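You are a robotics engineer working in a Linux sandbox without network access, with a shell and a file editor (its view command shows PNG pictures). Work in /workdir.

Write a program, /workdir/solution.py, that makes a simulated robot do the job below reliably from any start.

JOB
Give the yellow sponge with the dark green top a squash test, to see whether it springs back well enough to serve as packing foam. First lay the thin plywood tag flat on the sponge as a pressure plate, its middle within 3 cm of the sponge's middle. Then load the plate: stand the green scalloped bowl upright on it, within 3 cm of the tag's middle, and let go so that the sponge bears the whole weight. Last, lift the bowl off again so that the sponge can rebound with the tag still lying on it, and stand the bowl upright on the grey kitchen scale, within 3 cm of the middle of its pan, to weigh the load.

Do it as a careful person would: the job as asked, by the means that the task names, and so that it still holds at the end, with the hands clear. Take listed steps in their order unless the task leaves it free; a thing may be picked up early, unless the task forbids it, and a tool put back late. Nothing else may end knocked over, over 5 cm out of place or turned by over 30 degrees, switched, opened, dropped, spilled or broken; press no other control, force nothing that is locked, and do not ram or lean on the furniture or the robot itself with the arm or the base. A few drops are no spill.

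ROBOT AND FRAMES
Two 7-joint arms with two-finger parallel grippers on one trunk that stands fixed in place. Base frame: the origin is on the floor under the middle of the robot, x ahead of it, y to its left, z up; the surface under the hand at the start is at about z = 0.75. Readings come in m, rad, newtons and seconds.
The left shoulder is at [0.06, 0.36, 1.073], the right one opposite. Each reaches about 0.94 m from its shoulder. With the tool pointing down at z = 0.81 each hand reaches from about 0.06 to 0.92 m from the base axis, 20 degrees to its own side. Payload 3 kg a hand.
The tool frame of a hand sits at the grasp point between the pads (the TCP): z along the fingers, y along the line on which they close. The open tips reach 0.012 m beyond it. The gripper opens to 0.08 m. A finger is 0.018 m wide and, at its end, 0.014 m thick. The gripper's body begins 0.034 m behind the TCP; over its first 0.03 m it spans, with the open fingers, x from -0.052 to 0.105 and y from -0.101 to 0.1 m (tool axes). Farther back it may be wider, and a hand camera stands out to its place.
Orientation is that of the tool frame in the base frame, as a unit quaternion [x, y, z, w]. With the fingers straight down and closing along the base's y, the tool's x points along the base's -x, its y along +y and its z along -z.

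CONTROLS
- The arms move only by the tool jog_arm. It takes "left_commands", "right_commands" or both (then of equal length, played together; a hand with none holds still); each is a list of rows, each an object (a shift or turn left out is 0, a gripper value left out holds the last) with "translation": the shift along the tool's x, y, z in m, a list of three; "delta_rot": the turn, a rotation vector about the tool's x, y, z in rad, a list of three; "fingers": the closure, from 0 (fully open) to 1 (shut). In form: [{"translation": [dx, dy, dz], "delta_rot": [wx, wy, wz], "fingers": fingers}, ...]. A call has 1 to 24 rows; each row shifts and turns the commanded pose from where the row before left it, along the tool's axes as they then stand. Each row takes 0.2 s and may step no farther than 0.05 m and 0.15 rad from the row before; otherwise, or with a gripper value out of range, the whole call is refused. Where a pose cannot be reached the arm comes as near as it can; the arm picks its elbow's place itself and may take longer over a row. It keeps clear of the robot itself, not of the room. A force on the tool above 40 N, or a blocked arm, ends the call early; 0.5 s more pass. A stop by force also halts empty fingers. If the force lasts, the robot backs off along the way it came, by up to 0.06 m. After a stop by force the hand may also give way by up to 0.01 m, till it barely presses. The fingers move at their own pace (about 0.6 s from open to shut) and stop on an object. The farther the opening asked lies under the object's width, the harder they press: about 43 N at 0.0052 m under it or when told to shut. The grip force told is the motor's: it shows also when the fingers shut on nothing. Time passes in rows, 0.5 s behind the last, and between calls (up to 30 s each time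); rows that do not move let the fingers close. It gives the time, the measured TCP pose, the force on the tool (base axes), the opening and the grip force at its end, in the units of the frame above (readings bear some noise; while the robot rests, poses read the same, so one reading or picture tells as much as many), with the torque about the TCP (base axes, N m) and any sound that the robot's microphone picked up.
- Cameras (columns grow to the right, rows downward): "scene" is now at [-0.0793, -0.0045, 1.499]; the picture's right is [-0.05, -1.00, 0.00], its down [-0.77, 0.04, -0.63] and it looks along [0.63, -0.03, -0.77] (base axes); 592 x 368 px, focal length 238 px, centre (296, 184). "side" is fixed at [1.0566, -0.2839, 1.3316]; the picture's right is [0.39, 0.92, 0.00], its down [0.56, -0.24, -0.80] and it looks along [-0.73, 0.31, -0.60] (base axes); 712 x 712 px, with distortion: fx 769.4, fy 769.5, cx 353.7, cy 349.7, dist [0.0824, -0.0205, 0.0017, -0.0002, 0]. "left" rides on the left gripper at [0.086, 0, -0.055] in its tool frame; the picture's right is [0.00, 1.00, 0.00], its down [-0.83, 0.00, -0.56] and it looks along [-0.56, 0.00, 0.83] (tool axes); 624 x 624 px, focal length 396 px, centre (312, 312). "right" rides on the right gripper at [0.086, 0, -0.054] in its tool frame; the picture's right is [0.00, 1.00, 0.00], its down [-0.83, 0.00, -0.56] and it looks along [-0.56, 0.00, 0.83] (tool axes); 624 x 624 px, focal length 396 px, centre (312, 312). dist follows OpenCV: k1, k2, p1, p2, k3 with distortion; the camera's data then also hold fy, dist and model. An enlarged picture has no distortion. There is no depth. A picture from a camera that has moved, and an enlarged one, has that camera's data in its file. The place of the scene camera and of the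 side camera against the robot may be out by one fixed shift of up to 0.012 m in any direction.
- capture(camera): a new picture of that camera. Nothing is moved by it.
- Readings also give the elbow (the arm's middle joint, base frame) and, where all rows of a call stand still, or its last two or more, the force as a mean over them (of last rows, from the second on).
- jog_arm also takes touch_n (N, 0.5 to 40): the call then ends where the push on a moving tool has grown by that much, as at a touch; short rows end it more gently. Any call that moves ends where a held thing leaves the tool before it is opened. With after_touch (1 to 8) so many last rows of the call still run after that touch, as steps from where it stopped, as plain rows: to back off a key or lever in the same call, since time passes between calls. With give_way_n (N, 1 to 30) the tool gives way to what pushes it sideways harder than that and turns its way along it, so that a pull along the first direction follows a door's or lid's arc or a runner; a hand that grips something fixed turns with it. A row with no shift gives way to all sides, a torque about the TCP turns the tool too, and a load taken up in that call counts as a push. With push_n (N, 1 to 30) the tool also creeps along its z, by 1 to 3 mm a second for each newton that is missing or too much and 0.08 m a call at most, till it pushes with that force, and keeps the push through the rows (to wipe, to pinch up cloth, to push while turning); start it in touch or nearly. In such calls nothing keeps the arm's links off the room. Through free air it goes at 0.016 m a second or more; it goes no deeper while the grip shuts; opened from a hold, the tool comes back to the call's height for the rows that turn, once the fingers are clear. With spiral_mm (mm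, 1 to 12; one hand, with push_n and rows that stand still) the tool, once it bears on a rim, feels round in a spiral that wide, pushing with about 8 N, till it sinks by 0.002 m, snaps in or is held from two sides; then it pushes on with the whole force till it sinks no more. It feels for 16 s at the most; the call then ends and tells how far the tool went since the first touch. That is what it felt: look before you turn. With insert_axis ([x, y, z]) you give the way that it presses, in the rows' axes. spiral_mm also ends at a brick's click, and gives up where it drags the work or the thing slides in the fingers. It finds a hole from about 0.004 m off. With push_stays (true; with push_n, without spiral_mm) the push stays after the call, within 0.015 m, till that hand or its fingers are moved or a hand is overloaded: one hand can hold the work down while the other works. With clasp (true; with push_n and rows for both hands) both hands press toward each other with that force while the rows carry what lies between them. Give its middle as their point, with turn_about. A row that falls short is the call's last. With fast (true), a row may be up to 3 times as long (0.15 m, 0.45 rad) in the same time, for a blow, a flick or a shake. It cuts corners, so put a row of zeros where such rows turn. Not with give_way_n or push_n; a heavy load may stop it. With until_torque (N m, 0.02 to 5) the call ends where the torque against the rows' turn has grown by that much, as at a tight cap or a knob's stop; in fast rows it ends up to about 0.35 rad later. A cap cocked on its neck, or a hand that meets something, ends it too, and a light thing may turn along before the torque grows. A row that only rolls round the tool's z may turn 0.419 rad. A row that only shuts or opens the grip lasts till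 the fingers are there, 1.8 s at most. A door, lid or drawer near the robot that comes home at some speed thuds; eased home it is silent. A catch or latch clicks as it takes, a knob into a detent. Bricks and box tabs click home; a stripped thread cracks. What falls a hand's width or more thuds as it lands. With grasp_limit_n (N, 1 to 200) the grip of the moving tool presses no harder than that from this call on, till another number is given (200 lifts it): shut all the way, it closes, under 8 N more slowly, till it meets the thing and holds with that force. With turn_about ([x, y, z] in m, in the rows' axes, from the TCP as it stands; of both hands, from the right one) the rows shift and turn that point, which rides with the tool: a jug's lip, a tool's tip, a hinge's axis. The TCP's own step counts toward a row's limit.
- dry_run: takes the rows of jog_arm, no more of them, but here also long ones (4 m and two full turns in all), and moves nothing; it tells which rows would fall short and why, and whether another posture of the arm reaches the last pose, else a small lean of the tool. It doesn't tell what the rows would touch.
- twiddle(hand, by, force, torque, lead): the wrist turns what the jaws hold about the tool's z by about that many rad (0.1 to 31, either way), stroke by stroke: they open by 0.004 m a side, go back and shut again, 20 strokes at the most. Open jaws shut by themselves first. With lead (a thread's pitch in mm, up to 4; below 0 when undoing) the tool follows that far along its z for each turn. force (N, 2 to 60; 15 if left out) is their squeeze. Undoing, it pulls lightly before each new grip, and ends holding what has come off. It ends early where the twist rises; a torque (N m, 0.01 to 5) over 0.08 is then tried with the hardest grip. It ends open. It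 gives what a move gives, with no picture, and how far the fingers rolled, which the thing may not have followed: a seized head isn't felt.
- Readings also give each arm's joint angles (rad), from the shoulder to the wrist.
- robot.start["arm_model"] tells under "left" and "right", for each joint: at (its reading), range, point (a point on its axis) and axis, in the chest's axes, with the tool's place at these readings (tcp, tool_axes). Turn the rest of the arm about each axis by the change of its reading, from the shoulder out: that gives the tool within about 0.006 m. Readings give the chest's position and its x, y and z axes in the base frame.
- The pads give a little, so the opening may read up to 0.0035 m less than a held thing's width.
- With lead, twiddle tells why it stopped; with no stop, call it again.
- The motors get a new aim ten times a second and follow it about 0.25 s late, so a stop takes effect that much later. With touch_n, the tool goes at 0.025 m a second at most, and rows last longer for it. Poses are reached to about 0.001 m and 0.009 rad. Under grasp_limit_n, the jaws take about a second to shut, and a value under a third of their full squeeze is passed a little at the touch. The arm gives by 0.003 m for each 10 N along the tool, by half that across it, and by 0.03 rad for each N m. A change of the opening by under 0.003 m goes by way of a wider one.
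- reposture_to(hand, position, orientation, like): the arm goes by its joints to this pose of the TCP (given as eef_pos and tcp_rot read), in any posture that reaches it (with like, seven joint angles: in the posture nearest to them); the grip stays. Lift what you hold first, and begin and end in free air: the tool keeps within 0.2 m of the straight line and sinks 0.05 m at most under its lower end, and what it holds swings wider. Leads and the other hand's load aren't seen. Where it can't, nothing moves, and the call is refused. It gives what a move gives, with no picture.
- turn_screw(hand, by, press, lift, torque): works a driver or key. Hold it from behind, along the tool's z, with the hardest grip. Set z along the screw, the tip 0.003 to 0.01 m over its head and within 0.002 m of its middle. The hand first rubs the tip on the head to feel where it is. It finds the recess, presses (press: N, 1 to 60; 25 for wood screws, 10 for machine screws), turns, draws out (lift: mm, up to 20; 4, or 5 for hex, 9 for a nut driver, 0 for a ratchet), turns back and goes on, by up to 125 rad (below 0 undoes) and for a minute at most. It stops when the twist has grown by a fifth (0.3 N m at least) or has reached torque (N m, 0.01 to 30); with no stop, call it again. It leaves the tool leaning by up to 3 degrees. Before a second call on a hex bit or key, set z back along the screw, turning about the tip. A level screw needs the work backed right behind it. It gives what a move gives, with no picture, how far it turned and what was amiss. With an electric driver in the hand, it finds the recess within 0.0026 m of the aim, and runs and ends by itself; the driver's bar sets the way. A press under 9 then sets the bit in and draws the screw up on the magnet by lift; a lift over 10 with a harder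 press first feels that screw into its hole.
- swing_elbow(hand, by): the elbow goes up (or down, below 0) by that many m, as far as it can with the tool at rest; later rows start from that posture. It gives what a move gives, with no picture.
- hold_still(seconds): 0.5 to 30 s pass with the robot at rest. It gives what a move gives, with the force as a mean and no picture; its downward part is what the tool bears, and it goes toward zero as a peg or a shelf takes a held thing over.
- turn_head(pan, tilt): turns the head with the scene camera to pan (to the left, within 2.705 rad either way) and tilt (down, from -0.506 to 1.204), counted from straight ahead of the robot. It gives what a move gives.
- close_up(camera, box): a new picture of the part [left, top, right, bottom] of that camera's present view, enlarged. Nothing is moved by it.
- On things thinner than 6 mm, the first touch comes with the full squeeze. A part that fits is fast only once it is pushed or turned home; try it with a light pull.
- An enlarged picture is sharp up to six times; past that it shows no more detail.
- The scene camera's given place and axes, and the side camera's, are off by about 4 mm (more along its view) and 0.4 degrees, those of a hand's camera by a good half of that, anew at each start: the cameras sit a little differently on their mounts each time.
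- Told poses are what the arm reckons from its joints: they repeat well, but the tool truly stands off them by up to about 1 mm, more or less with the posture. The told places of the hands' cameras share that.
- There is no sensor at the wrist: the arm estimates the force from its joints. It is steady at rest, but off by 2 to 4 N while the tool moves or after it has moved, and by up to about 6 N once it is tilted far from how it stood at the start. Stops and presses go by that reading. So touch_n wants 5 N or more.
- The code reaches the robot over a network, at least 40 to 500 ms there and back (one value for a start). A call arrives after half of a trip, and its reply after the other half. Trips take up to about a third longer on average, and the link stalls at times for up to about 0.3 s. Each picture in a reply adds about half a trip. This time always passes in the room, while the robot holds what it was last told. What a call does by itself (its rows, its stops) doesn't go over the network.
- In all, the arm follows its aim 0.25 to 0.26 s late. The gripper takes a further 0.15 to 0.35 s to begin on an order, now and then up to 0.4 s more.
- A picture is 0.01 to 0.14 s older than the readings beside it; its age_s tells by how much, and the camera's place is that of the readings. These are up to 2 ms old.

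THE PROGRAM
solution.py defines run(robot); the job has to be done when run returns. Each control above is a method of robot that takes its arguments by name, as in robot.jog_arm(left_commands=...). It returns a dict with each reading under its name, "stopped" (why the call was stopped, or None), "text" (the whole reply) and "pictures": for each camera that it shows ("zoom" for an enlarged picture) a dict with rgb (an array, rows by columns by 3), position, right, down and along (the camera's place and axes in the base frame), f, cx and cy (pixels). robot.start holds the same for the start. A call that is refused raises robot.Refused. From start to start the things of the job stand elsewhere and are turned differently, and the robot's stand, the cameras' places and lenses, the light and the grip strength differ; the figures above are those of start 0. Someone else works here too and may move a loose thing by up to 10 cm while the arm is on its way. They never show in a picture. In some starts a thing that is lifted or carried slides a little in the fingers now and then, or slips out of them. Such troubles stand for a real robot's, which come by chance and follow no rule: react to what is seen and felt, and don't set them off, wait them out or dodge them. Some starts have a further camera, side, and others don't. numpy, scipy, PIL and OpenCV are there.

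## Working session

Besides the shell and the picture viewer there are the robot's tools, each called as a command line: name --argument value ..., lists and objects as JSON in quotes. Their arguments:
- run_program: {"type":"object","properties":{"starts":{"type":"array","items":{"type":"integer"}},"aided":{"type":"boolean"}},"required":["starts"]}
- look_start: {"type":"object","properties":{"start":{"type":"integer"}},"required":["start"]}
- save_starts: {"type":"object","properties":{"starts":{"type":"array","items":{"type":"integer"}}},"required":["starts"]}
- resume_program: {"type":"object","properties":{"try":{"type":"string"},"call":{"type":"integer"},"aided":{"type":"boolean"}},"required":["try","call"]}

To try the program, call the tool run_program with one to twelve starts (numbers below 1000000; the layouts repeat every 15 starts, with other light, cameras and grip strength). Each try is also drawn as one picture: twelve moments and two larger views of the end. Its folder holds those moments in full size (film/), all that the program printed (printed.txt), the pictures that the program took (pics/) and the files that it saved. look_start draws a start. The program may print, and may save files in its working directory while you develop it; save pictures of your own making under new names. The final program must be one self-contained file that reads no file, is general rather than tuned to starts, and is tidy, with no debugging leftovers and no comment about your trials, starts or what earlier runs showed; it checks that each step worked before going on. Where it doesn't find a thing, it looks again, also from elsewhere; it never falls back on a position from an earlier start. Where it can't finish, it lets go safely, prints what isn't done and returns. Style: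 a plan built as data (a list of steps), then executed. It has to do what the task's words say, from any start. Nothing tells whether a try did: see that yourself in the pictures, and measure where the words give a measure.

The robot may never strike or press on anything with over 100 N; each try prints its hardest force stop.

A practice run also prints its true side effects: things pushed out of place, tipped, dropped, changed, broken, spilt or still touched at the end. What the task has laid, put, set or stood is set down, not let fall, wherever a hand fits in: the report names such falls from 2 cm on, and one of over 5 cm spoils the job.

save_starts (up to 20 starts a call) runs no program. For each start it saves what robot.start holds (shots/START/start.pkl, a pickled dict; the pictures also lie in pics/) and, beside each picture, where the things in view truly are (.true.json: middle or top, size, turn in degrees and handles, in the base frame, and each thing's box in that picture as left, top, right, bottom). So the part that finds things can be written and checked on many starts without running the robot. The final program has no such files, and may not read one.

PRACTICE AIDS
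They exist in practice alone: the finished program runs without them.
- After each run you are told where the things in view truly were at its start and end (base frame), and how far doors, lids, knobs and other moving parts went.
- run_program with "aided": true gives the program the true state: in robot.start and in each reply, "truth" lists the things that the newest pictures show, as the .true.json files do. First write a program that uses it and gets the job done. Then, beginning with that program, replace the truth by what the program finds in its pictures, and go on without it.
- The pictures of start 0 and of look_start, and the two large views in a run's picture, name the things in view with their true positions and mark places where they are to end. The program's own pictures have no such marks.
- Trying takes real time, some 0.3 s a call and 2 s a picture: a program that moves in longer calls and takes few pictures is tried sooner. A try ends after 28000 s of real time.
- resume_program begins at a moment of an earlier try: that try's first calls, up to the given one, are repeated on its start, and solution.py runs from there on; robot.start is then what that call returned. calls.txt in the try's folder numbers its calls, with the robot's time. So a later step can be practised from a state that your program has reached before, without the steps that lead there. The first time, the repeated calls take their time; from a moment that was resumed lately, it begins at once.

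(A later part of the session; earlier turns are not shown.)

run_program --starts '[0,2,4,6,7,9,11,12,13,14]' --aided true

```text
start 0: the program ran to its end; ended at 78 s after 61 calls; force stops 0; side effects: none; picture: runs/006_start0/film.png
truly, at the start (base frame, m): plywood gift tag middle [0.337, 0.135, 0.751], turned 90.0 degrees; sponge middle [0.413, -0.09, 0.766]; green scalloped bowl middle [0.571, 0.037, 0.775], turned 13.0 degrees; kitchen scale pan top [0.618, -0.15, 0.768], turned -90.0 degrees; glue remover spray trigger middle [0.344, -0.33, 0.93], turned to -0.0 degrees (shut 0.0, open 20.0); glue remover spray middle [0.37, -0.315, 0.862], turned 30.0 degrees; toggles drawer middle [0.389, -0.449, 0.884], slid to 0.0 (shut 0.0, open 0.11); pink bead strand middle [0.573, 0.332, 0.759]; beaded wire bangle middle [0.43, 0.24, 0.753], turned 90.0 degrees; kitchen scale tare button middle [0.514, -0.205, 0.769], slid to -0.0 (shut 0.0, open 0.002); measuring jug middle [0.65, -0.39, 0.822], turned -70.0 degrees; ash gem box middle [0.661, 0.41, 0.769], turned 91.0 degrees; kitchen scale middle [0.6, -0.15, 0.759], turned -90.0 degrees; gold heart bead middle [0.755, 0.012, 0.756], turned -100.0 degrees; heart print bead middle [0.812, 0.074, 0.756], turned 60.0 degrees; heart print bead middle [0.807, 0.064, 0.756], turned 120.0 degrees
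truly, at the end (base frame, m): plywood gift tag middle [0.413, -0.087, 0.784], turned 96.0 degrees; sponge middle [0.412, -0.09, 0.766]; green scalloped bowl middle [0.616, -0.15, 0.793], turned 16.0 degrees; kitchen scale pan top [0.618, -0.15, 0.768], turned -90.0 degrees; kitchen scale middle [0.6, -0.15, 0.759], turned -90.0 degrees; peach bead strand middle [0.756, -0.102, 0.759]; peach bead strand middle [0.758, -0.091, 0.757]; peach bead strand middle [0.763, -0.085, 0.757]; peach bead strand middle [0.772, -0.08, 0.757]; green bead strand middle [0.746, -0.182, 0.758]; gold heart bead middle [0.756, 0.0, 0.756], turned -70.0 degrees; gold heart bead middle [0.767, -0.006, 0.756], turned -80.0 degrees; gold heart bead middle [0.755, 0.012, 0.756], turned -100.0 degrees; gold heart bead middle [0.774, -0.006, 0.756], turned -120.0 degrees; gold heart bead middle [0.773, 0.001, 0.756], turned -90.0 degrees; jelly heart bead middle [0.804, -0.097, 0.756], turned 157.0 degrees
truly, parts that move: glue remover spray trigger turns from 0 (shut) to 20 (open) degrees: -0 at the start, -0 to -0 on the way, -0 at the end; toggles drawer slides from 0 (shut) to 110 (open) mm: 0 at the start, 0 to 0 on the way, 0 at the end; kitchen scale tare button slides from 0 (shut) to 2 (open) mm: -0 at the start, -0 to -0 on the way, -0 at the end; jewellery box lid turns from 0 (shut) to 100 (open) degrees: -0 at the start, -0 to -0 on the way, -0 at the end; repairs drawer slides from 0 (shut) to 110 (open) mm: 0 at the start, 0 to 0 on the way, 0 at the end; wood beads drawer slides from 0 (shut) to 110 (open) mm: 0 at the start, 0 to 0 on the way, 0 at the end

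start 2: the program ran to its end; ended at 80 s after 65 calls; force stops 1, the hardest at 40 N; side effects: none; picture: runs/006_start2/film.png
truly, at the start (base frame, m): plywood gift tag middle [0.525, 0.049, 0.751], turned 90.0 degrees; sponge middle [0.376, 0.085, 0.766]; green scalloped bowl middle [0.623, 0.219, 0.775], turned 18.0 degrees; kitchen scale pan top [0.618, -0.1, 0.768], turned -90.0 degrees; measuring jug middle [0.65, -0.34, 0.822], turned -70.0 degrees; kitchen scale tare button middle [0.514, -0.155, 0.769], slid to -0.0 (shut 0.0, open 0.002); glue remover spray trigger middle [0.344, -0.28, 0.93], turned to -0.0 degrees (shut 0.0, open 20.0); kitchen scale middle [0.6, -0.1, 0.759], turned -90.0 degrees; glue remover spray middle [0.37, -0.265, 0.862], turned 30.0 degrees; beaded wire bangle middle [0.43, 0.29, 0.753], turned 90.0 degrees; jewellery box lid middle [0.405, 0.46, 0.806], turned to -0.0 degrees (shut 0.0, open 100.0); pink bead strand middle [0.573, 0.382, 0.759]; green bead strand middle [0.746, -0.132, 0.758]; green bead strand middle [0.757, -0.149, 0.756]; walnut jewellery box middle [0.405, 0.46, 0.775], turned 90.0 degrees; peach bead strand middle [0.756, -0.052, 0.759]
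truly, at the end (base frame, m): plywood gift tag middle [0.363, 0.084, 0.784], turned 96.0 degrees; sponge middle [0.363, 0.087, 0.766]; green scalloped bowl middle [0.618, -0.101, 0.793], turned 17.0 degrees; kitchen scale pan top [0.618, -0.1, 0.768], turned -90.0 degrees; kitchen scale middle [0.6, -0.1, 0.759], turned -90.0 degrees; peach bead strand middle [0.756, -0.052, 0.759]; peach bead strand middle [0.758, -0.041, 0.757]; peach bead strand middle [0.763, -0.035, 0.757]; peach bead strand middle [0.772, -0.03, 0.757]; green bead strand middle [0.746, -0.132, 0.758]; gold heart bead middle [0.756, 0.05, 0.756], turned -70.0 degrees; gold heart bead middle [0.766, 0.044, 0.756], turned -80.0 degrees; gold heart bead middle [0.755, 0.062, 0.756], turned -100.0 degrees; gold heart bead middle [0.774, 0.044, 0.756], turned -120.0 degrees; gold heart bead middle [0.772, 0.051, 0.756], turned -90.0 degrees; jelly heart bead middle [0.804, -0.047, 0.756], turned 157.0 degrees
truly, parts that move: kitchen scale tare button slides from 0 (shut) to 2 (open) mm: -0 at the start, -0 to -0 on the way, -0 at the end; glue remover spray trigger turns from 0 (shut) to 20 (open) degrees: -0 at the start, -0 to -0 on the way, -0 at the end; jewellery box lid turns from 0 (shut) to 100 (open) degrees: -0 at the start, -0 to -0 on the way, -0 at the end; repairs drawer slides from 0 (shut) to 110 (open) mm: 0 at the start, 0 to 0 on the way, 0 at the end

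start 4: the program ran to its end; ended at 79 s after 65 calls; force stops 0; side effects: none; picture: runs/006_start4/film.png
truly, at the start (base frame, m): plywood gift tag middle [0.468, -0.002, 0.751], turned 90.0 degrees; sponge middle [0.333, -0.056, 0.766]; green scalloped bowl middle [0.601, 0.213, 0.775], turned 102.0 degrees; kitchen scale pan top [0.568, -0.15, 0.768], turned -90.0 degrees; green bead strand middle [0.696, -0.182, 0.758]; green bead strand middle [0.707, -0.199, 0.756]; kitchen scale middle [0.55, -0.15, 0.759], turned -90.0 degrees; measuring jug middle [0.6, -0.39, 0.822], turned -70.0 degrees; peach bead strand middle [0.706, -0.102, 0.759]; peach bead strand middle [0.708, -0.091, 0.757]; peach bead strand middle [0.713, -0.085, 0.757]; peach bead strand middle [0.722, -0.08, 0.757]; kitchen scale tare button middle [0.464, -0.205, 0.769], slid to -0.0 (shut 0.0, open 0.002); tweezer arm middle [0.793, -0.091, 0.78], turned to -0.0 degrees (shut 0.0, open 8.0); jelly heart bead middle [0.761, -0.1, 0.756], turned 132.0 degrees; jelly heart bead middle [0.761, -0.093, 0.756], turned -161.0 degrees
truly, at the end (base frame, m): plywood gift tag middle [0.342, -0.056, 0.784], turned 92.0 degrees; sponge middle [0.342, -0.053, 0.766]; green scalloped bowl middle [0.569, -0.152, 0.793], turned 104.0 degrees; kitchen scale pan top [0.568, -0.15, 0.768], turned -90.0 degrees; kitchen scale middle [0.55, -0.15, 0.759], turned -90.0 degrees; peach bead strand middle [0.706, -0.102, 0.759]; peach bead strand middle [0.708, -0.091, 0.757]; peach bead strand middle [0.713, -0.085, 0.757]; peach bead strand middle [0.722, -0.08, 0.757]; green bead strand middle [0.696, -0.182, 0.758]; gold heart bead middle [0.706, 0.0, 0.756], turned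 -70.0 degrees; gold heart bead middle [0.717, -0.006, 0.756], turned -80.0 degrees; gold heart bead middle [0.705, 0.012, 0.756], turned -100.0 degrees; gold heart bead middle [0.724, -0.006, 0.756], turned -120.0 degrees; gold heart bead middle [0.723, 0.001, 0.756], turned -90.0 degrees; green bead strand middle [0.707, -0.199, 0.756]
truly, parts that move: kitchen scale tare button slides from 0 (shut) to 2 (open) mm: -0 at the start, -0 to -0 on the way, -0 at the end; tweezer arm turns from 0 (shut) to 8 (open) degrees: -0 at the start, -0 to -0 on the way, -0 at the end; toggles drawer slides from 0 (shut) to 110 (open) mm: 0 at the start, 0 to 0 on the way, 0 at the end; glue remover spray trigger turns from 0 (shut) to 20 (open) degrees: -0 at the start, -0 to -0 on the way, -0 at the end; wood beads drawer slides from 0 (shut) to 110 (open) mm: 0 at the start, 0 to 0 on the way, 0 at the end; repairs drawer slides from 0 (shut) to 110 (open) mm: 0 at the start, 0 to 0 on the way, 0 at the end

start 6: the program ran to its end; ended at 102 s after 61 calls; force stops 0; side effects: none; picture: runs/006_start6/film.png
truly, at the start (base frame, m): plywood gift tag middle [0.495, -0.009, 0.751], turned 90.0 degrees; sponge middle [0.359, -0.106, 0.766]; green scalloped bowl middle [0.606, 0.15, 0.775], turned -117.0 degrees; kitchen scale pan top [0.568, -0.2, 0.768], turned -90.0 degrees; measuring jug middle [0.6, -0.44, 0.822], turned -70.0 degrees; kitchen scale middle [0.55, -0.2, 0.759], turned -90.0 degrees; green bead strand middle [0.696, -0.232, 0.758]; kitchen scale tare button middle [0.464, -0.255, 0.769], slid to -0.0 (shut 0.0, open 0.002); green bead strand middle [0.707, -0.249, 0.756]; pink bead strand middle [0.523, 0.282, 0.759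]; rose pearl strand middle [0.764, 0.197, 0.759]; peach bead strand middle [0.706, -0.152, 0.759]; ash gem box middle [0.611, 0.36, 0.769], turned 91.0 degrees; glue remover spray trigger middle [0.294, -0.38, 0.93], turned to -0.0 degrees (shut 0.0, open 20.0); peach bead strand middle [0.708, -0.141, 0.757]; amber bead strand middle [0.784, 0.262, 0.76]
truly, at the end (base frame, m): plywood gift tag middle [0.353, -0.105, 0.784], turned 87.0 degrees; sponge middle [0.339, -0.106, 0.766]; green scalloped bowl middle [0.568, -0.201, 0.793], turned -118.0 degrees; kitchen scale pan top [0.568, -0.2, 0.768], turned -90.0 degrees; kitchen scale middle [0.55, -0.2, 0.759], turned -90.0 degrees; peach bead strand middle [0.706, -0.152, 0.759]; peach bead strand middle [0.708, -0.141, 0.757]; peach bead strand middle [0.713, -0.135, 0.757]; peach bead strand middle [0.722, -0.13, 0.757]; green bead strand middle [0.696, -0.232, 0.758]; gold heart bead middle [0.706, -0.05, 0.756], turned -70.0 degrees; gold heart bead middle [0.717, -0.056, 0.756], turned -80.0 degrees; gold heart bead middle [0.705, -0.038, 0.756], turned -100.0 degrees; gold heart bead middle [0.724, -0.056, 0.756], turned -120.0 degrees; gold heart bead middle [0.723, -0.049, 0.756], turned -90.0 degrees; green bead strand middle [0.707, -0.249, 0.756]
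truly, parts that move: kitchen scale tare button slides from 0 (shut) to 2 (open) mm: -0 at the start, -0 to -0 on the way, -0 at the end; glue remover spray trigger turns from 0 (shut) to 20 (open) degrees: -0 at the start, -0 to -0 on the way, -0 at the end; repairs drawer slides from 0 (shut) to 110 (open) mm: 0 at the start, 0 to 0 on the way, 0 at the end; wood beads drawer slides from 0 (shut) to 110 (open) mm: 0 at the start, 0 to 0 on the way, 0 at the end

start 7: the program ran to its end; ended at 93 s after 75 calls; force stops 0; side effects: none; picture: runs/006_start7/film.png
truly, at the start (base frame, m): plywood gift tag middle [0.37, -0.05, 0.751], turned 90.0 degrees; sponge middle [0.57, 0.091, 0.766]; green scalloped bowl middle [0.665, 0.268, 0.775], turned -108.0 degrees; kitchen scale pan top [0.618, -0.1, 0.768], turned -90.0 degrees; kitchen scale middle [0.6, -0.1, 0.759], turned -90.0 degrees; kitchen scale tare button middle [0.514, -0.155, 0.769], slid to -0.0 (shut 0.0, open 0.002); measuring jug middle [0.65, -0.34, 0.822], turned -70.0 degrees; glue remover spray trigger middle [0.344, -0.28, 0.93], turned to -0.0 degrees (shut 0.0, open 20.0); green bead strand middle [0.746, -0.132, 0.758]; glue remover spray middle [0.37, -0.265, 0.862], turned 30.0 degrees; green bead strand middle [0.757, -0.149, 0.756]; peach bead strand middle [0.756, -0.052, 0.759]; peach bead strand middle [0.758, -0.041, 0.757]; pink bead strand middle [0.573, 0.382, 0.759]; peach bead strand middle [0.763, -0.035, 0.757]; peach bead strand middle [0.772, -0.03, 0.757]
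truly, at the end (base frame, m): plywood gift tag middle [0.416, -0.018, 0.751], turned 91.0 degrees; sponge middle [0.57, 0.091, 0.766]; green scalloped bowl middle [0.618, -0.102, 0.793], turned -112.0 degrees; kitchen scale pan top [0.618, -0.1, 0.768], turned -90.0 degrees; kitchen scale middle [0.6, -0.1, 0.759], turned -90.0 degrees; peach bead strand middle [0.756, -0.052, 0.759]; peach bead strand middle [0.758, -0.041, 0.757]; peach bead strand middle [0.763, -0.035, 0.757]; peach bead strand middle [0.772, -0.03, 0.757]; green bead strand middle [0.746, -0.132, 0.758]; gold heart bead middle [0.756, 0.05, 0.756], turned -70.0 degrees; gold heart bead middle [0.766, 0.044, 0.756], turned -80.0 degrees; gold heart bead middle [0.755, 0.062, 0.756], turned -100.0 degrees; gold heart bead middle [0.774, 0.044, 0.756], turned -120.0 degrees; gold heart bead middle [0.772, 0.051, 0.756], turned -90.0 degrees; green bead strand middle [0.757, -0.149, 0.756]
truly, parts that move: kitchen scale tare button slides from 0 (shut) to 2 (open) mm: -0 at the start, -0 to -0 on the way, -0 at the end; glue remover spray trigger turns from 0 (shut) to 20 (open) degrees: -0 at the start, -0 to -0 on the way, -0 at the end; steel hoops drawer slides from 0 (shut) to 110 (open) mm: 0 at the start, 0 to 0 on the way, 0 at the end; toggles drawer slides from 0 (shut) to 110 (open) mm: 0 at the start, 0 to 0 on the way, 0 at the end; brass wire drawer slides from 0 (shut) to 110 (open) mm: 0 at the start, 0 to 0 on the way, 0 at the end; wood beads drawer slides from 0 (shut) to 110 (open) mm: 0 at the start, 0 to 0 on the way, 0 at the end; tags drawer slides from 0 (shut) to 110 (open) mm: 0 at the start, 0 to 0 on the way, 0 at the end; jewellery box lid turns from 0 (shut) to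 100 (open) degrees: -0 at the start, -0 to -0 on the way, -0 at the end

start 9: the program ran to its end; ended at 106 s after 78 calls; force stops 0; side effects: ply tag was dropped, not set down; picture: runs/006_start9/film.png
truly, at the start (base frame, m): plywood gift tag middle [0.347, 0.015, 0.751], turned 90.0 degrees; sponge middle [0.393, -0.148, 0.766]; green scalloped bowl middle [0.553, 0.218, 0.775], turned 5.0 degrees; kitchen scale pan top [0.618, -0.15, 0.768], turned -90.0 degrees; glue remover spray trigger middle [0.344, -0.33, 0.93], turned to -0.0 degrees (shut 0.0, open 20.0); glue remover spray middle [0.37, -0.315, 0.862], turned 30.0 degrees; kitchen scale tare button middle [0.514, -0.205, 0.769], slid to -0.0 (shut 0.0, open 0.002); measuring jug middle [0.65, -0.39, 0.822], turned -70.0 degrees; kitchen scale middle [0.6, -0.15, 0.759], turned -90.0 degrees; pink bead strand middle [0.573, 0.332, 0.759]; ash gem box middle [0.661, 0.41, 0.769], turned 91.0 degrees; green bead strand middle [0.757, -0.199, 0.756]; findings chest middle [0.385, -0.61, 0.837], turned 90.0 degrees; rose pearl strand middle [0.814, 0.247, 0.759]; beaded wire bangle middle [0.6, -0.55, 0.753], turned 90.0 degrees; beaded wire bangle middle [0.43, 0.24, 0.753], turned 90.0 degrees
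truly, at the end (base frame, m): plywood gift tag middle [0.363, -0.055, 0.751], turned 91.0 degrees; sponge middle [0.392, -0.15, 0.766]; green scalloped bowl middle [0.616, -0.151, 0.793], turned 7.0 degrees; kitchen scale pan top [0.618, -0.15, 0.768], turned -90.0 degrees; kitchen scale middle [0.6, -0.15, 0.759], turned -90.0 degrees; peach bead strand middle [0.756, -0.102, 0.759]; peach bead strand middle [0.758, -0.091, 0.757]; peach bead strand middle [0.763, -0.085, 0.757]; peach bead strand middle [0.772, -0.08, 0.757]; green bead strand middle [0.746, -0.182, 0.758]; gold heart bead middle [0.756, 0.0, 0.756], turned -70.0 degrees; gold heart bead middle [0.767, -0.006, 0.756], turned -80.0 degrees; gold heart bead middle [0.755, 0.012, 0.756], turned -100.0 degrees; gold heart bead middle [0.774, -0.006, 0.756], turned -120.0 degrees; gold heart bead middle [0.773, 0.001, 0.756], turned -90.0 degrees; green bead strand middle [0.757, -0.199, 0.756]
truly, parts that move: glue remover spray trigger turns from 0 (shut) to 20 (open) degrees: -0 at the start, -0 to -0 on the way, -0 at the end; kitchen scale tare button slides from 0 (shut) to 2 (open) mm: -0 at the start, -0 to -0 on the way, -0 at the end; jewellery box lid turns from 0 (shut) to 100 (open) degrees: -0 at the start, -0 to -0 on the way, -0 at the end; repairs drawer slides from 0 (shut) to 110 (open) mm: 0 at the start, 0 to 0 on the way, 0 at the end; tweezer arm turns from 0 (shut) to 8 (open) degrees: -0 at the start, -0 to -0 on the way, -0 at the end

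start 11: the program ran to its end; ended at 78 s after 61 calls; force stops 1, the hardest at 40 N; side effects: none; picture: runs/006_start11/film.png
truly, at the start (base frame, m): plywood gift tag middle [0.336, 0.13, 0.751], turned 90.0 degrees; sponge middle [0.381, -0.14, 0.766]; green scalloped bowl middle [0.573, 0.135, 0.775], turned -78.0 degrees; kitchen scale pan top [0.618, -0.15, 0.768], turned -90.0 degrees; measuring jug middle [0.65, -0.39, 0.822], turned -70.0 degrees; glue remover spray trigger middle [0.343, -0.33, 0.93], turned to -0.0 degrees (shut 0.0, open 20.0); glue remover spray middle [0.37, -0.315, 0.862], turned 30.0 degrees; kitchen scale tare button middle [0.514, -0.205, 0.769], slid to -0.0 (shut 0.0, open 0.002); toggles drawer middle [0.389, -0.449, 0.884], slid to 0.0 (shut 0.0, open 0.11); kitchen scale middle [0.6, -0.15, 0.759], turned -90.0 degrees; wood beads drawer middle [0.389, -0.449, 0.828], slid to 0.0 (shut 0.0, open 0.11); beaded wire bangle middle [0.43, 0.24, 0.753], turned 90.0 degrees; green bead strand middle [0.746, -0.183, 0.758]; green bead strand middle [0.757, -0.199, 0.756]; pink bead strand middle [0.573, 0.332, 0.759]; repairs drawer middle [0.389, -0.449, 0.772], slid to 0.0 (shut 0.0, open 0.11)
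truly, at the end (base frame, m): plywood gift tag middle [0.38, -0.142, 0.784], turned 90.0 degrees; sponge middle [0.382, -0.14, 0.766]; green scalloped bowl middle [0.619, -0.151, 0.793], turned -74.0 degrees; kitchen scale pan top [0.618, -0.15, 0.768], turned -90.0 degrees; kitchen scale middle [0.6, -0.15, 0.759], turned -90.0 degrees; peach bead strand middle [0.756, -0.102, 0.759]; peach bead strand middle [0.758, -0.092, 0.757]; peach bead strand middle [0.763, -0.085, 0.757]; peach bead strand middle [0.772, -0.081, 0.757]; green bead strand middle [0.746, -0.183, 0.758]; gold heart bead middle [0.756, -0.001, 0.756], turned -70.0 degrees; gold heart bead middle [0.767, -0.006, 0.756], turned -80.0 degrees; gold heart bead middle [0.755, 0.011, 0.756], turned -100.0 degrees; gold heart bead middle [0.774, -0.006, 0.756], turned -120.0 degrees; gold heart bead middle [0.773, 0.001, 0.756], turned -90.0 degrees; green bead strand middle [0.757, -0.199, 0.756]
truly, parts that move: glue remover spray trigger turns from 0 (shut) to 20 (open) degrees: -0 at the start, -0 to -0 on the way, -0 at the end; kitchen scale tare button slides from 0 (shut) to 2 (open) mm: -0 at the start, -0 to -0 on the way, -0 at the end; toggles drawer slides from 0 (shut) to 110 (open) mm: 0 at the start, 0 to 0 on the way, 0 at the end; wood beads drawer slides from 0 (shut) to 110 (open) mm: 0 at the start, 0 to 0 on the way, 0 at the end; repairs drawer slides from 0 (shut) to 110 (open) mm: 0 at the start, 0 to 0 on the way, 0 at the end; jewellery box lid turns from 0 (shut) to 100 (open) degrees: -0 at the start, -0 to -0 on the way, -0 at the end

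start 12: the program ran to its end; ended at 131 s after 86 calls; force stops 0; side effects: sponge tipped; sponge was pushed out of place; picture: runs/006_start12/film.png
truly, at the start (base frame, m): plywood gift tag middle [0.577, 0.077, 0.751], turned 90.0 degrees; sponge middle [0.406, -0.134, 0.766]; green scalloped bowl middle [0.595, 0.199, 0.775], turned -105.0 degrees; kitchen scale pan top [0.618, -0.15, 0.768], turned -90.0 degrees; beaded wire bangle middle [0.43, 0.24, 0.753], turned 90.0 degrees; pink bead strand middle [0.573, 0.332, 0.759]; jewellery box lid middle [0.405, 0.41, 0.806], turned to -0.0 degrees (shut 0.0, open 100.0); walnut jewellery box middle [0.405, 0.41, 0.775], turned 90.0 degrees; measuring jug middle [0.65, -0.39, 0.822], turned -70.0 degrees; kitchen scale middle [0.6, -0.15, 0.759], turned -90.0 degrees; ash gem box middle [0.661, 0.41, 0.769], turned 91.0 degrees; green bead strand middle [0.746, -0.182, 0.758]; blue bead strand middle [0.581, 0.477, 0.76]; green bead strand middle [0.757, -0.199, 0.756]; kitchen scale tare button middle [0.514, -0.205, 0.769], slid to -0.0 (shut 0.0, open 0.002); peach bead strand middle [0.756, -0.102, 0.759]
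truly, at the end (base frame, m): plywood gift tag middle [0.427, -0.031, 0.784], turned 91.0 degrees; sponge middle [0.427, -0.032, 0.766]; green scalloped bowl middle [0.617, -0.151, 0.793], turned -103.0 degrees; kitchen scale pan top [0.618, -0.15, 0.768], turned -90.0 degrees; kitchen scale middle [0.6, -0.15, 0.759], turned -90.0 degrees; peach bead strand middle [0.756, -0.102, 0.759]; peach bead strand middle [0.758, -0.091, 0.757]; peach bead strand middle [0.763, -0.085, 0.757]; peach bead strand middle [0.772, -0.08, 0.757]; green bead strand middle [0.746, -0.182, 0.758]; gold heart bead middle [0.756, 0.0, 0.756], turned -70.0 degrees; gold heart bead middle [0.767, -0.006, 0.756], turned -80.0 degrees; gold heart bead middle [0.755, 0.012, 0.756], turned -100.0 degrees; gold heart bead middle [0.774, -0.006, 0.756], turned -120.0 degrees; gold heart bead middle [0.773, 0.001, 0.756], turned -90.0 degrees; green bead strand middle [0.757, -0.199, 0.756]
truly, parts that move: jewellery box lid turns from 0 (shut) to 100 (open) degrees: -0 at the start, -0 to -0 on the way, -0 at the end; kitchen scale tare button slides from 0 (shut) to 2 (open) mm: -0 at the start, -0 to -0 on the way, -0 at the end; glue remover spray trigger turns from 0 (shut) to 20 (open) degrees: -0 at the start, -0 to -0 on the way, -0 at the end; repairs drawer slides from 0 (shut) to 110 (open) mm: 0 at the start, 0 to 0 on the way, 0 at the end; tags drawer slides from 0 (shut) to 110 (open) mm: 0 at the start, 0 to 0 on the way, 0 at the end; wood beads drawer slides from 0 (shut) to 110 (open) mm: 0 at the start, 0 to 0 on the way, 0 at the end

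start 13: the program ran to its end; ended at 116 s after 74 calls; force stops 0; side effects: none; picture: runs/006_start13/film.png
truly, at the start (base frame, m): plywood gift tag middle [0.486, 0.07, 0.751], turned 90.0 degrees; sponge middle [0.388, 0.009, 0.766]; green scalloped bowl middle [0.656, 0.207, 0.775], turned -139.0 degrees; kitchen scale pan top [0.668, -0.1, 0.768], turned -90.0 degrees; kitchen scale middle [0.65, -0.1, 0.759], turned -90.0 degrees; kitchen scale tare button middle [0.564, -0.155, 0.769], slid to -0.0 (shut 0.0, open 0.002); measuring jug middle [0.7, -0.34, 0.822], turned -70.0 degrees; green bead strand middle [0.796, -0.133, 0.758]; green bead strand middle [0.807, -0.149, 0.756]; peach bead strand middle [0.806, -0.052, 0.759]; beaded wire bangle middle [0.48, 0.29, 0.753], turned 90.0 degrees; peach bead strand middle [0.808, -0.042, 0.757]; peach bead strand middle [0.813, -0.035, 0.757]; glue remover spray middle [0.42, -0.265, 0.862], turned 30.0 degrees; peach bead strand middle [0.822, -0.031, 0.757]; jewellery box lid middle [0.455, 0.46, 0.806], turned to -0.0 degrees (shut 0.0, open 100.0)
truly, at the end (base frame, m): plywood gift tag middle [0.397, 0.009, 0.784], turned 92.0 degrees; sponge middle [0.397, 0.009, 0.766]; green scalloped bowl middle [0.669, -0.101, 0.793], turned -133.0 degrees; kitchen scale pan top [0.668, -0.1, 0.768], turned -90.0 degrees; kitchen scale middle [0.65, -0.1, 0.759], turned -90.0 degrees; peach bead strand middle [0.806, -0.052, 0.759]; peach bead strand middle [0.808, -0.042, 0.757]; peach bead strand middle [0.813, -0.035, 0.757]; peach bead strand middle [0.822, -0.031, 0.757]; green bead strand middle [0.796, -0.133, 0.758]; gold heart bead middle [0.806, 0.049, 0.756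], turned -70.0 degrees; gold heart bead middle [0.817, 0.044, 0.756], turned -80.0 degrees; gold heart bead middle [0.805, 0.061, 0.756], turned -100.0 degrees; gold heart bead middle [0.824, 0.044, 0.756], turned -120.0 degrees; gold heart bead middle [0.823, 0.051, 0.756], turned -90.0 degrees; jelly heart bead middle [0.854, -0.047, 0.756], turned 157.0 degrees
truly, parts that move: kitchen scale tare button slides from 0 (shut) to 2 (open) mm: -0 at the start, -0 to -0 on the way, -0 at the end; jewellery box lid turns from 0 (shut) to 100 (open) degrees: -0 at the start, -0 to -0 on the way, -0 at the end; steel hoops drawer slides from 0 (shut) to 110 (open) mm: 0 at the start, 0 to 0 on the way, 0 at the end; toggles drawer slides from 0 (shut) to 110 (open) mm: 0 at the start, 0 to 0 on the way, 0 at the end; glue remover spray trigger turns from 0 (shut) to 20 (open) degrees: -0 at the start, -0 to -0 on the way, -0 at the end; brass wire drawer slides from 0 (shut) to 110 (open) mm: 0 at the start, 0 to 0 on the way, 0 at the end; wood beads drawer slides from 0 (shut) to 110 (open) mm: 0 at the start, 0 to 0 on the way, 0 at the end; tags drawer slides from 0 (shut) to 110 (open) mm: 0 at the start, 0 to 0 on the way, 0 at the end

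start 14: the program ran to its end; ended at 86 s after 61 calls; force stops 0; side effects: none; picture: runs/006_start14/film.png
truly, at the start (base frame, m): plywood gift tag middle [0.33, 0.236, 0.751], turned 90.0 degrees; sponge middle [0.358, -0.113, 0.766]; green scalloped bowl middle [0.585, 0.178, 0.775], turned 62.0 degrees; kitchen scale pan top [0.618, -0.15, 0.768], turned -90.0 degrees; pink bead strand middle [0.573, 0.332, 0.759]; ash gem box middle [0.661, 0.41, 0.769], turned 91.0 degrees; beaded wire bangle middle [0.43, 0.24, 0.753], turned 90.0 degrees; kitchen scale middle [0.6, -0.15, 0.759], turned -90.0 degrees; jewellery box lid middle [0.405, 0.41, 0.806], turned to -0.0 degrees (shut 0.0, open 100.0); kitchen scale tare button middle [0.514, -0.205, 0.769], slid to -0.0 (shut 0.0, open 0.002); green bead strand middle [0.746, -0.182, 0.758]; blue bead strand middle [0.581, 0.477, 0.76]; rose pearl strand middle [0.814, 0.247, 0.759]; peach bead strand middle [0.756, -0.102, 0.759]; rose pearl strand middle [0.818, 0.242, 0.759]; peach bead strand middle [0.758, -0.091, 0.757]
truly, at the end (base frame, m): plywood gift tag middle [0.358, -0.114, 0.784], turned 90.0 degrees; sponge middle [0.356, -0.113, 0.766]; green scalloped bowl middle [0.619, -0.151, 0.793], turned 63.0 degrees; kitchen scale pan top [0.618, -0.15, 0.768], turned -90.0 degrees; kitchen scale middle [0.6, -0.15, 0.759], turned -90.0 degrees; peach bead strand middle [0.756, -0.102, 0.759]; peach bead strand middle [0.758, -0.091, 0.757]; peach bead strand middle [0.763, -0.085, 0.757]; peach bead strand middle [0.772, -0.08, 0.757]; green bead strand middle [0.746, -0.182, 0.758]; gold heart bead middle [0.756, 0.0, 0.756], turned -70.0 degrees; gold heart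 bead middle [0.767, -0.006, 0.756], turned -80.0 degrees; gold heart bead middle [0.755, 0.012, 0.756], turned -100.0 degrees; gold heart bead middle [0.774, -0.006, 0.756], turned -120.0 degrees; gold heart bead middle [0.773, 0.001, 0.756], turned -90.0 degrees; green bead strand middle [0.757, -0.199, 0.756]
truly, parts that move: jewellery box lid turns from 0 (shut) to 100 (open) degrees: -0 at the start, -0 to -0 on the way, -0 at the end; kitchen scale tare button slides from 0 (shut) to 2 (open) mm: -0 at the start, -0 to -0 on the way, -0 at the end; toggles drawer slides from 0 (shut) to 110 (open) mm: 0 at the start, 0 to 0 on the way, 0 at the end; steel hoops drawer slides from 0 (shut) to 110 (open) mm: 0 at the start, 0 to 0 on the way, 0 at the end; glue remover spray trigger turns from 0 (shut) to 20 (open) degrees: -0 at the start, -0 to -0 on the way, -0 at the end; wood beads drawer slides from 0 (shut) to 110 (open) mm: 0 at the start, 0 to 0 on the way, 0 at the end; star charms drawer slides from 0 (shut) to 110 (open) mm: 0 at the start, 0 to 0 on the way, 0 at the end; brass wire drawer slides from 0 (shut) to 110 (open) mm: 0 at the start, 0 to 0 on the way, 0 at the end
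```

```bash
cd /workdir; cat > ev.py <<'E'
import sys,re
# print only lines where something changes notably
for s in sys.argv[2:]:
    print('#####',s)
    prev=None
    for l in open(f'runs/{sys.argv[1]}_start{s}/log.txt'):
        l=l.rstrip().replace('stopped in row','row').replace('(left hand): the force on the tool changed by as much as was asked; the commanded pos','touch')
        parts=l.split('|')
        if len(parts)<4: print('      ',l[:300]); continue
        key=[]
        for p in parts[1:]:
            m=re.search(r'rel\[(.*?)\]',p)
            v=[float(x) for x in m.group(1).split()] if m else [float(x)*1000 for x in re.search(r'\[(.*?)\]',p).group(1).split()]
            key.append((bool(m),v))
        show=prev is None or 'row' in l
        if prev:
            for a,b in zip(key,prev):
                if a[0]!=b[0] or max(abs(x-y) for x,y in zip(a[1],b[1]))>2.5: show=True
        if show: print(re.sub(r' +',' ',l).replace('0.','.')[:260]); prev=key
E
python3 ev.py 006 7 9 12 | cut -c1-230
```

```text
##### 7
 t= .0 p=[.605 .327 1.083] gap=.0801 Fz=.0 | tag [ .37 -.05 .751] 9.0 0 | bowl [.665 .268 .775] -108.0 0 | onge [.57 .091 .766]
tag_pre t= 11.6 p=[ .37 -.05 .763] gap=.0801 Fz=-1.1 | tag [ .37 -.05 .751] 9.0 0 | bowl [.665 .268 .775] -108.0 0 | onge [.57 .091 .766] row 7 (left hand): the force on the tool changed by as much as was asked; the commanded p
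tag_pre t= 13.8 p=[ .37 -.05 .763] gap=.0471 Fz=-1.3 | tag [ .37 -.05 .752] 9.0 0 rel[-. . 11.] | bowl [.665 .268 .775] -108.0 0 | onge [.57 .091 .766]
carry t= 18.8 p=[.469 .02 .85 ] gap=.0174 Fz=.5 | tag [ .417 -.016 .751] 9.0 0 | bowl [.665 .268 .775] -108.0 0 | onge [.57 .091 .766] row 5 (left hand): the held thing left the tool; the commanded pose is now the measured o heard
       row 5 (left hand): the held thing left the tool; the commanded pose is now the measured one['stopped', 'text', 'time_s', 'chest position', 'chest axes', 'head pan, tilt', 'heard', 'row 5 (left hand)', 'truth', 'pictures']
tag_pre t= 26.6 p=[ .416 -.016 .763] gap=.0801 Fz=.6 | tag [ .417 -.016 .751] 9.0 0 | bowl [.665 .268 .775] -108.0 0 | onge [.57 .091 .766] row 6 (left hand): the force on the tool changed by as much as was asked; the commanded p
tag_pre t= 28.6 p=[ .416 -.016 .763] gap=.0471 Fz=-.4 | tag [ .416 -.015 .752] 9.0 0 rel[ 1. -. 11.] | bowl [.665 .268 .775] -108.0 0 | onge [.57 .091 .766]
lift t= 3.0 p=[ .417 -.016 .79 ] gap=.0416 Fz=-1.5 | tag [ .417 -.015 .751] 9.0 0 | bowl [.665 .268 .775] -108.0 0 | onge [.57 .091 .766]
lift t= 3.9 p=[ .416 -.016 .792] gap=.0176 Fz=.1 | tag [ .417 -.015 .751] 9.0 0 | bowl [.665 .268 .775] -108.0 0 | onge [.57 .091 .766] row 2 (left hand): the held thing left the tool; the commanded pose is now the measured o
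       row 2 (left hand): the held thing left the tool; the commanded pose is now the measured one['stopped', 'text', 'time_s', 'chest position', 'chest axes', 'head pan, tilt', 'row 2 (left hand)', 'truth', 'pictures']
tag_pre t= 37.0 p=[ .418 -.015 .763] gap=.0801 Fz=.2 | tag [ .417 -.015 .751] 9.0 0 | bowl [.665 .268 .775] -108.0 0 | onge [.57 .091 .766] row 6 (left hand): the force on the tool changed by as much as was asked; the commanded p
tag_pre t= 39.2 p=[ .417 -.014 .763] gap=.0471 Fz=-.3 | tag [ .417 -.016 .752] 9.0 0 rel[-2. . 11.] | bowl [.665 .268 .775] -108.0 0 | onge [.57 .091 .766]
lift t= 41.3 p=[ .416 -.015 .79 ] gap=.0119 Fz=-1.3 | tag [ .416 -.016 .751] 9.0 0 | bowl [.665 .268 .775] -108.0 0 | onge [.57 .091 .766] row 3 (left hand): the held thing left the tool; the commanded pose is now the measured o
       row 3 (left hand): the held thing left the tool; the commanded pose is now the measured one['stopped', 'text', 'time_s', 'chest position', 'chest axes', 'head pan, tilt', 'row 3 (left hand)', 'truth', 'pictures']
bowl_pre t= 51.2 p=[.685 .306 .793] gap=.0037 Fz=-.3 | tag [ .416 -.016 .751] 9.0 0 | bowl [.666 .266 .775] -105.0 1 rel[ -2. -39. 27.] | onge [.57 .091 .766]
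bowl_over2 t= 64.8 p=[.437 .022 .821] gap=.0323 Fz=.6 | tag [ .416 -.016 .751] 9.0 0 | bowl [ .415 -.018 .778] -113.0 0 | onge [.57 .091 .766]
bowl_pre t= 76.1 p=[.436 .02 .795] gap=.0053 Fz=-.5 | tag [ .416 -.018 .751] 91.0 0 rel[ -1. -32. 52.] | bowl [ .415 -.019 .778] -112.0 0 rel[ -. -39. 26.] | onge [.57 .091 .766]
lift t= 77.5 p=[.436 .02 .817] gap=.0053 Fz=-1.6 | tag [ .416 -.018 .751] 91.0 0 | bowl [ .416 -.019 .799] -112.0 1 rel[ -1. -39. 27.] | onge [.57 .091 .766]
bowl_over2 t= 87.2 p=[ .638 -.062 .811] gap=.0053 Fz=-.6 | tag [ .416 -.018 .751] 91.0 0 | bowl [ .618 -.101 .793] -112.0 0 rel[ -1. -39. 27.] | onge [.57 .091 .766] row 14 (left hand): the force on the tool changed by as much as 
bowl_over2 t= 88.4 p=[ .638 -.062 .811] gap=.0321 Fz=-.4 | tag [ .416 -.018 .751] 91.0 0 | bowl [ .618 -.102 .793] -112.0 0 | onge [.57 .091 .766]
##### 9
 t= .0 p=[.62 .257 1.083] gap=.0800 Fz=.0 | tag [.347 .015 .751] 9.0 0 | bowl [.553 .218 .775] 5.0 0 | onge [ .393 -.148 .766]
tag_pre t= 1.6 p=[.347 .015 .763] gap=.0800 Fz=.0 | tag [.347 .015 .751] 9.0 0 | bowl [.553 .218 .775] 5.0 0 | onge [ .393 -.148 .766] row 7 (left hand): the force on the tool changed by as much as was asked; the commanded p
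tag_pre t= 13.2 p=[.347 .015 .763] gap=.0470 Fz=-.3 | tag [.346 .015 .752] 9.0 0 rel[ . -1. 11.] | bowl [.553 .218 .775] 5.0 0 | onge [ .393 -.148 .766]
tag_held t= 16.1 p=[.347 .015 .85 ] gap=.0470 Fz=-1.7 | tag [.346 .016 .771] 9.0 0 | bowl [.553 .218 .775] 5.0 0 | onge [ .393 -.148 .766]
carry t= 17.4 p=[.347 .015 .85 ] gap=.0275 Fz=-.1 | tag [.346 .016 .751] 9.0 0 | bowl [.553 .218 .775] 5.0 0 | onge [ .393 -.148 .766] row 1 (left hand): the held thing left the tool; the commanded pose is now the measured o
       row 1 (left hand): the held thing left the tool; the commanded pose is now the measured one['stopped', 'text', 'time_s', 'chest position', 'chest axes', 'head pan, tilt', 'row 1 (left hand)', 'truth', 'pictures']
tag_pre t= 26.9 p=[.347 .016 .763] gap=.0798 Fz=1.3 | tag [.346 .016 .751] 9.0 0 | bowl [.553 .218 .775] 5.0 0 | onge [ .393 -.148 .766] row 7 (left hand): the force on the tool changed by as much as was asked; the commanded p
tag_pre t= 29.6 p=[.347 .016 .763] gap=.0470 Fz=.2 | tag [.346 .016 .752] 9.0 0 rel[ . -1. 11.] | bowl [.553 .218 .775] 5.0 0 | onge [ .393 -.148 .766]
carry t= 35.4 p=[ .37 -.067 .851] gap=.0177 Fz=.7 | tag [ .367 -.052 .751] 91.0 0 | bowl [.553 .218 .775] 5.0 0 | onge [ .393 -.148 .766] row 4 (left hand): the held thing left the tool; the commanded pose is now the measured o
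       row 4 (left hand): the held thing left the tool; the commanded pose is now the measured one['stopped', 'text', 'time_s', 'chest position', 'chest axes', 'head pan, tilt', 'row 4 (left hand)', 'truth', 'pictures']
tag_pre t= 44.0 p=[ .367 -.052 .763] gap=.0795 Fz=.5 | tag [ .367 -.052 .751] 91.0 0 | bowl [.553 .218 .775] 5.0 0 | onge [ .393 -.148 .766] row 6 (left hand): the force on the tool changed by as much as was asked; the commanded p
tag_pre t= 46.5 p=[ .367 -.052 .763] gap=.0470 Fz=-.2 | tag [ .366 -.053 .752] 9.0 0 rel[-1. -1. 11.] | bowl [.553 .218 .775] 5.0 0 | onge [ .393 -.148 .766]
lift t= 5.0 p=[ .366 -.052 .85 ] gap=.0335 Fz=-1.1 | tag [ .365 -.052 .751] 9.0 0 | bowl [.553 .218 .775] 5.0 0 | onge [ .393 -.149 .766] row 4 (left hand): the held thing left the tool; the commanded pose is now the measured o he
       row 4 (left hand): the held thing left the tool; the commanded pose is now the measured one['stopped', 'text', 'time_s', 'chest position', 'chest axes', 'head pan, tilt', 'heard', 'row 4 (left hand)', 'truth', 'pictures']
bowl_pre t= 59.3 p=[.573 .256 .793] gap=.0055 Fz=.6 | tag [ .365 -.052 .751] 9.0 0 | bowl [.552 .217 .775] 5.0 0 rel[ -. -39. 27.] | onge [ .393 -.149 .766]
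bowl_over2 t= 74.1 p=[ .386 -.014 .82 ] gap=.0325 Fz=.7 | tag [ .365 -.052 .751] 9.0 0 | bowl [ .365 -.053 .778] 5.0 0 | onge [ .393 -.149 .766]
bowl_pre t= 86.9 p=[ .385 -.016 .796] gap=.0055 Fz=1.0 | tag [ .364 -.055 .751] 91.0 0 rel[ -. -34. 54.] | bowl [ .364 -.055 .778] 6.0 0 rel[ -. -4. 27.] | onge [ .392 -.15 .766]
lift t= 88.4 p=[ .386 -.015 .816] gap=.0055 Fz=-2.9 | tag [ .363 -.055 .751] 91.0 0 | bowl [ .365 -.055 .797] 6.0 0 rel[ -. -4. 28.] | onge [ .392 -.15 .766]
bowl_over2 t= 99.5 p=[ .64 -.113 .813] gap=.0053 Fz=.8 | tag [ .363 -.055 .751] 91.0 0 | bowl [ .617 -.152 .794] 7.0 3 rel[ 1. -4. 28.] | onge [ .392 -.15 .766] row 12 (left hand): the force on the tool changed by as much as was a
bowl_over2 t= 10.9 p=[ .639 -.113 .813] gap=.0323 Fz=.7 | tag [ .363 -.055 .751] 91.0 0 | bowl [ .616 -.151 .793] 7.0 0 | onge [ .392 -.15 .766]
##### 12
 t= .0 p=[.505 .263 .998] gap=.0799 Fz=.0 | tag [.577 .077 .751] 9.0 0 | bowl [.595 .199 .775] -105.0 0 | onge [ .406 -.134 .766]
tag_pre t= 12.3 p=[.577 .077 .762] gap=.0799 Fz=-1.4 | tag [.577 .077 .751] 9.0 0 | bowl [.595 .199 .775] -105.0 0 | onge [ .406 -.134 .766] row 7 (left hand): the force on the tool changed by as much as was asked; the commanded p
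tag_pre t= 15.2 p=[.577 .077 .762] gap=.0472 Fz=-1.7 | tag [.577 .077 .752] 9.0 0 rel[-. . 11.] | bowl [.595 .199 .775] -105.0 0 | onge [ .406 -.134 .766]
tag_over t= 25.8 p=[ .406 -.134 .82 ] gap=.0320 Fz=-1.9 | tag [ .407 -.134 .784] 9.0 0 | bowl [.595 .199 .775] -105.0 0 | onge [ .406 -.134 .766] row 3 (left hand): the held thing left the tool; the commanded pose is now the measu
       row 3 (left hand): the held thing left the tool; the commanded pose is now the measured one['stopped', 'text', 'time_s', 'chest position', 'chest axes', 'head pan, tilt', 'row 3 (left hand)', 'truth', 'pictures']
tag_pre t= 34.1 p=[ .406 -.134 .763] gap=.0799 Fz=-.3 | tag [ .397 -.132 .788] 9.0 16 | bowl [.595 .199 .775] -105.0 0 | onge [ .406 -.133 .772] row 6 (left hand): the force on the tool changed by as much as was asked; the command
tag_pre t= 38.0 p=[ .407 -.133 .762] gap=.0265 Fz=-1.4 | tag [ .406 -.132 .795] 9.0 0 rel[ 1. -1. -33.] | bowl [.595 .199 .775] -105.0 0 | onge [ .41 -.133 .774] rel[ . 3. -12.]
totag t= 43.5 p=[ .406 -.133 .9 ] gap=.0799 Fz=-2.3 | tag [ .357 -.114 .751] 82.0 180 | bowl [.595 .199 .775] -105.0 0 | onge [ .427 -.032 .766] heard:thud
tag_pre t= 49.4 p=[ .357 -.114 .762] gap=.0799 Fz=1.7 | tag [ .357 -.114 .751] 82.0 180 | bowl [.595 .199 .775] -105.0 0 | onge [ .427 -.032 .766] row 6 (left hand): the force on the tool changed by as much as was asked; the comma
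tag_pre t= 52.1 p=[ .357 -.114 .762] gap=.0472 Fz=.6 | tag [ .357 -.111 .752] 91.0 180 rel[ 3. -. 1.] | bowl [.595 .199 .775] -105.0 0 | onge [ .427 -.032 .766]
tag_over t= 6.9 p=[ .427 -.032 .81 ] gap=.0472 Fz=-.5 | tag [ .427 -.03 .8 ] 91.0 180 rel[ 2. . 1.] | bowl [.595 .199 .775] -105.0 0 | onge [ .427 -.032 .766] rel[ . -. 44.]
tag_over2 t= 65.2 p=[ .428 -.033 .794] gap=.0472 Fz=1.9 | tag [ .427 -.03 .783] 91.0 180 rel[ 3. -1. 11.] | bowl [.595 .199 .775] -105.0 0 | onge [ .428 -.032 .766] rel[ 1. . 28.] row 14 (left hand): the force on the tool changed 
tag_over2 t= 66.7 p=[ .428 -.033 .793] gap=.0680 Fz=.8 | tag [ .427 -.03 .784] 91.0 180 | bowl [.595 .199 .775] -105.0 0 | onge [ .427 -.032 .766]
bowl_pre t= 79.7 p=[.615 .237 .793] gap=.0032 Fz=-.6 | tag [ .427 -.029 .784] 91.0 180 | bowl [.595 .198 .775] -104.0 1 rel[ -1. -39. 27.] | onge [ .427 -.032 .766]
bowl_over t= 9.2 p=[.447 .009 .844] gap=.0032 Fz=-1.0 | tag [ .427 -.029 .784] 91.0 180 rel[ -. -3. 67.] | bowl [ .428 -.03 .826] -103.0 1 rel[ -2. -39. 26.] | onge [ .427 -.032 .766]
bowl_over2 t= 94.7 p=[.448 .009 .826] gap=.0032 Fz=2.5 | tag [ .428 -.03 .783] 91.0 179 rel[ -1. -34. 52.] | bowl [ .428 -.03 .809] -104.0 1 rel[ -1. -39. 26.] | onge [ .427 -.031 .766] row 15 (left hand): the force on the tool ch
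bowl_over2 t= 96.2 p=[.448 .01 .826] gap=.0322 Fz=1.8 | tag [ .427 -.03 .783] 91.0 180 | bowl [ .428 -.031 .81 ] -104.0 0 | onge [ .427 -.032 .766]
bowl_pre t= 11.4 p=[.449 .007 .829] gap=.0031 Fz=-.4 | tag [ .427 -.031 .783] 91.0 180 rel[ 2. -33. 54.] | bowl [ .427 -.031 .81 ] -104.0 0 rel[ 1. -39. 28.] | onge [ .427 -.032 .766]
lift t= 112.3 p=[.449 .007 .848] gap=.0031 Fz=-2.7 | tag [ .427 -.031 .784] 91.0 180 | bowl [ .427 -.031 .829] -104.0 0 rel[ 1. -39. 28.] | onge [ .427 -.032 .766]
bowl_over2 t= 123.9 p=[ .639 -.112 .812] gap=.0031 Fz=.2 | tag [ .427 -.031 .784] 91.0 180 | bowl [ .617 -.15 .793] -104.0 0 rel[ 1. -39. 28.] | onge [ .427 -.032 .766] row 13 (left hand): the force on the tool changed by as much 
bowl_over2 t= 125.5 p=[ .639 -.112 .812] gap=.0320 Fz=.1 | tag [ .427 -.031 .784] 91.0 180 | bowl [ .617 -.151 .793] -103.0 0 | onge [ .427 -.032 .766]
```

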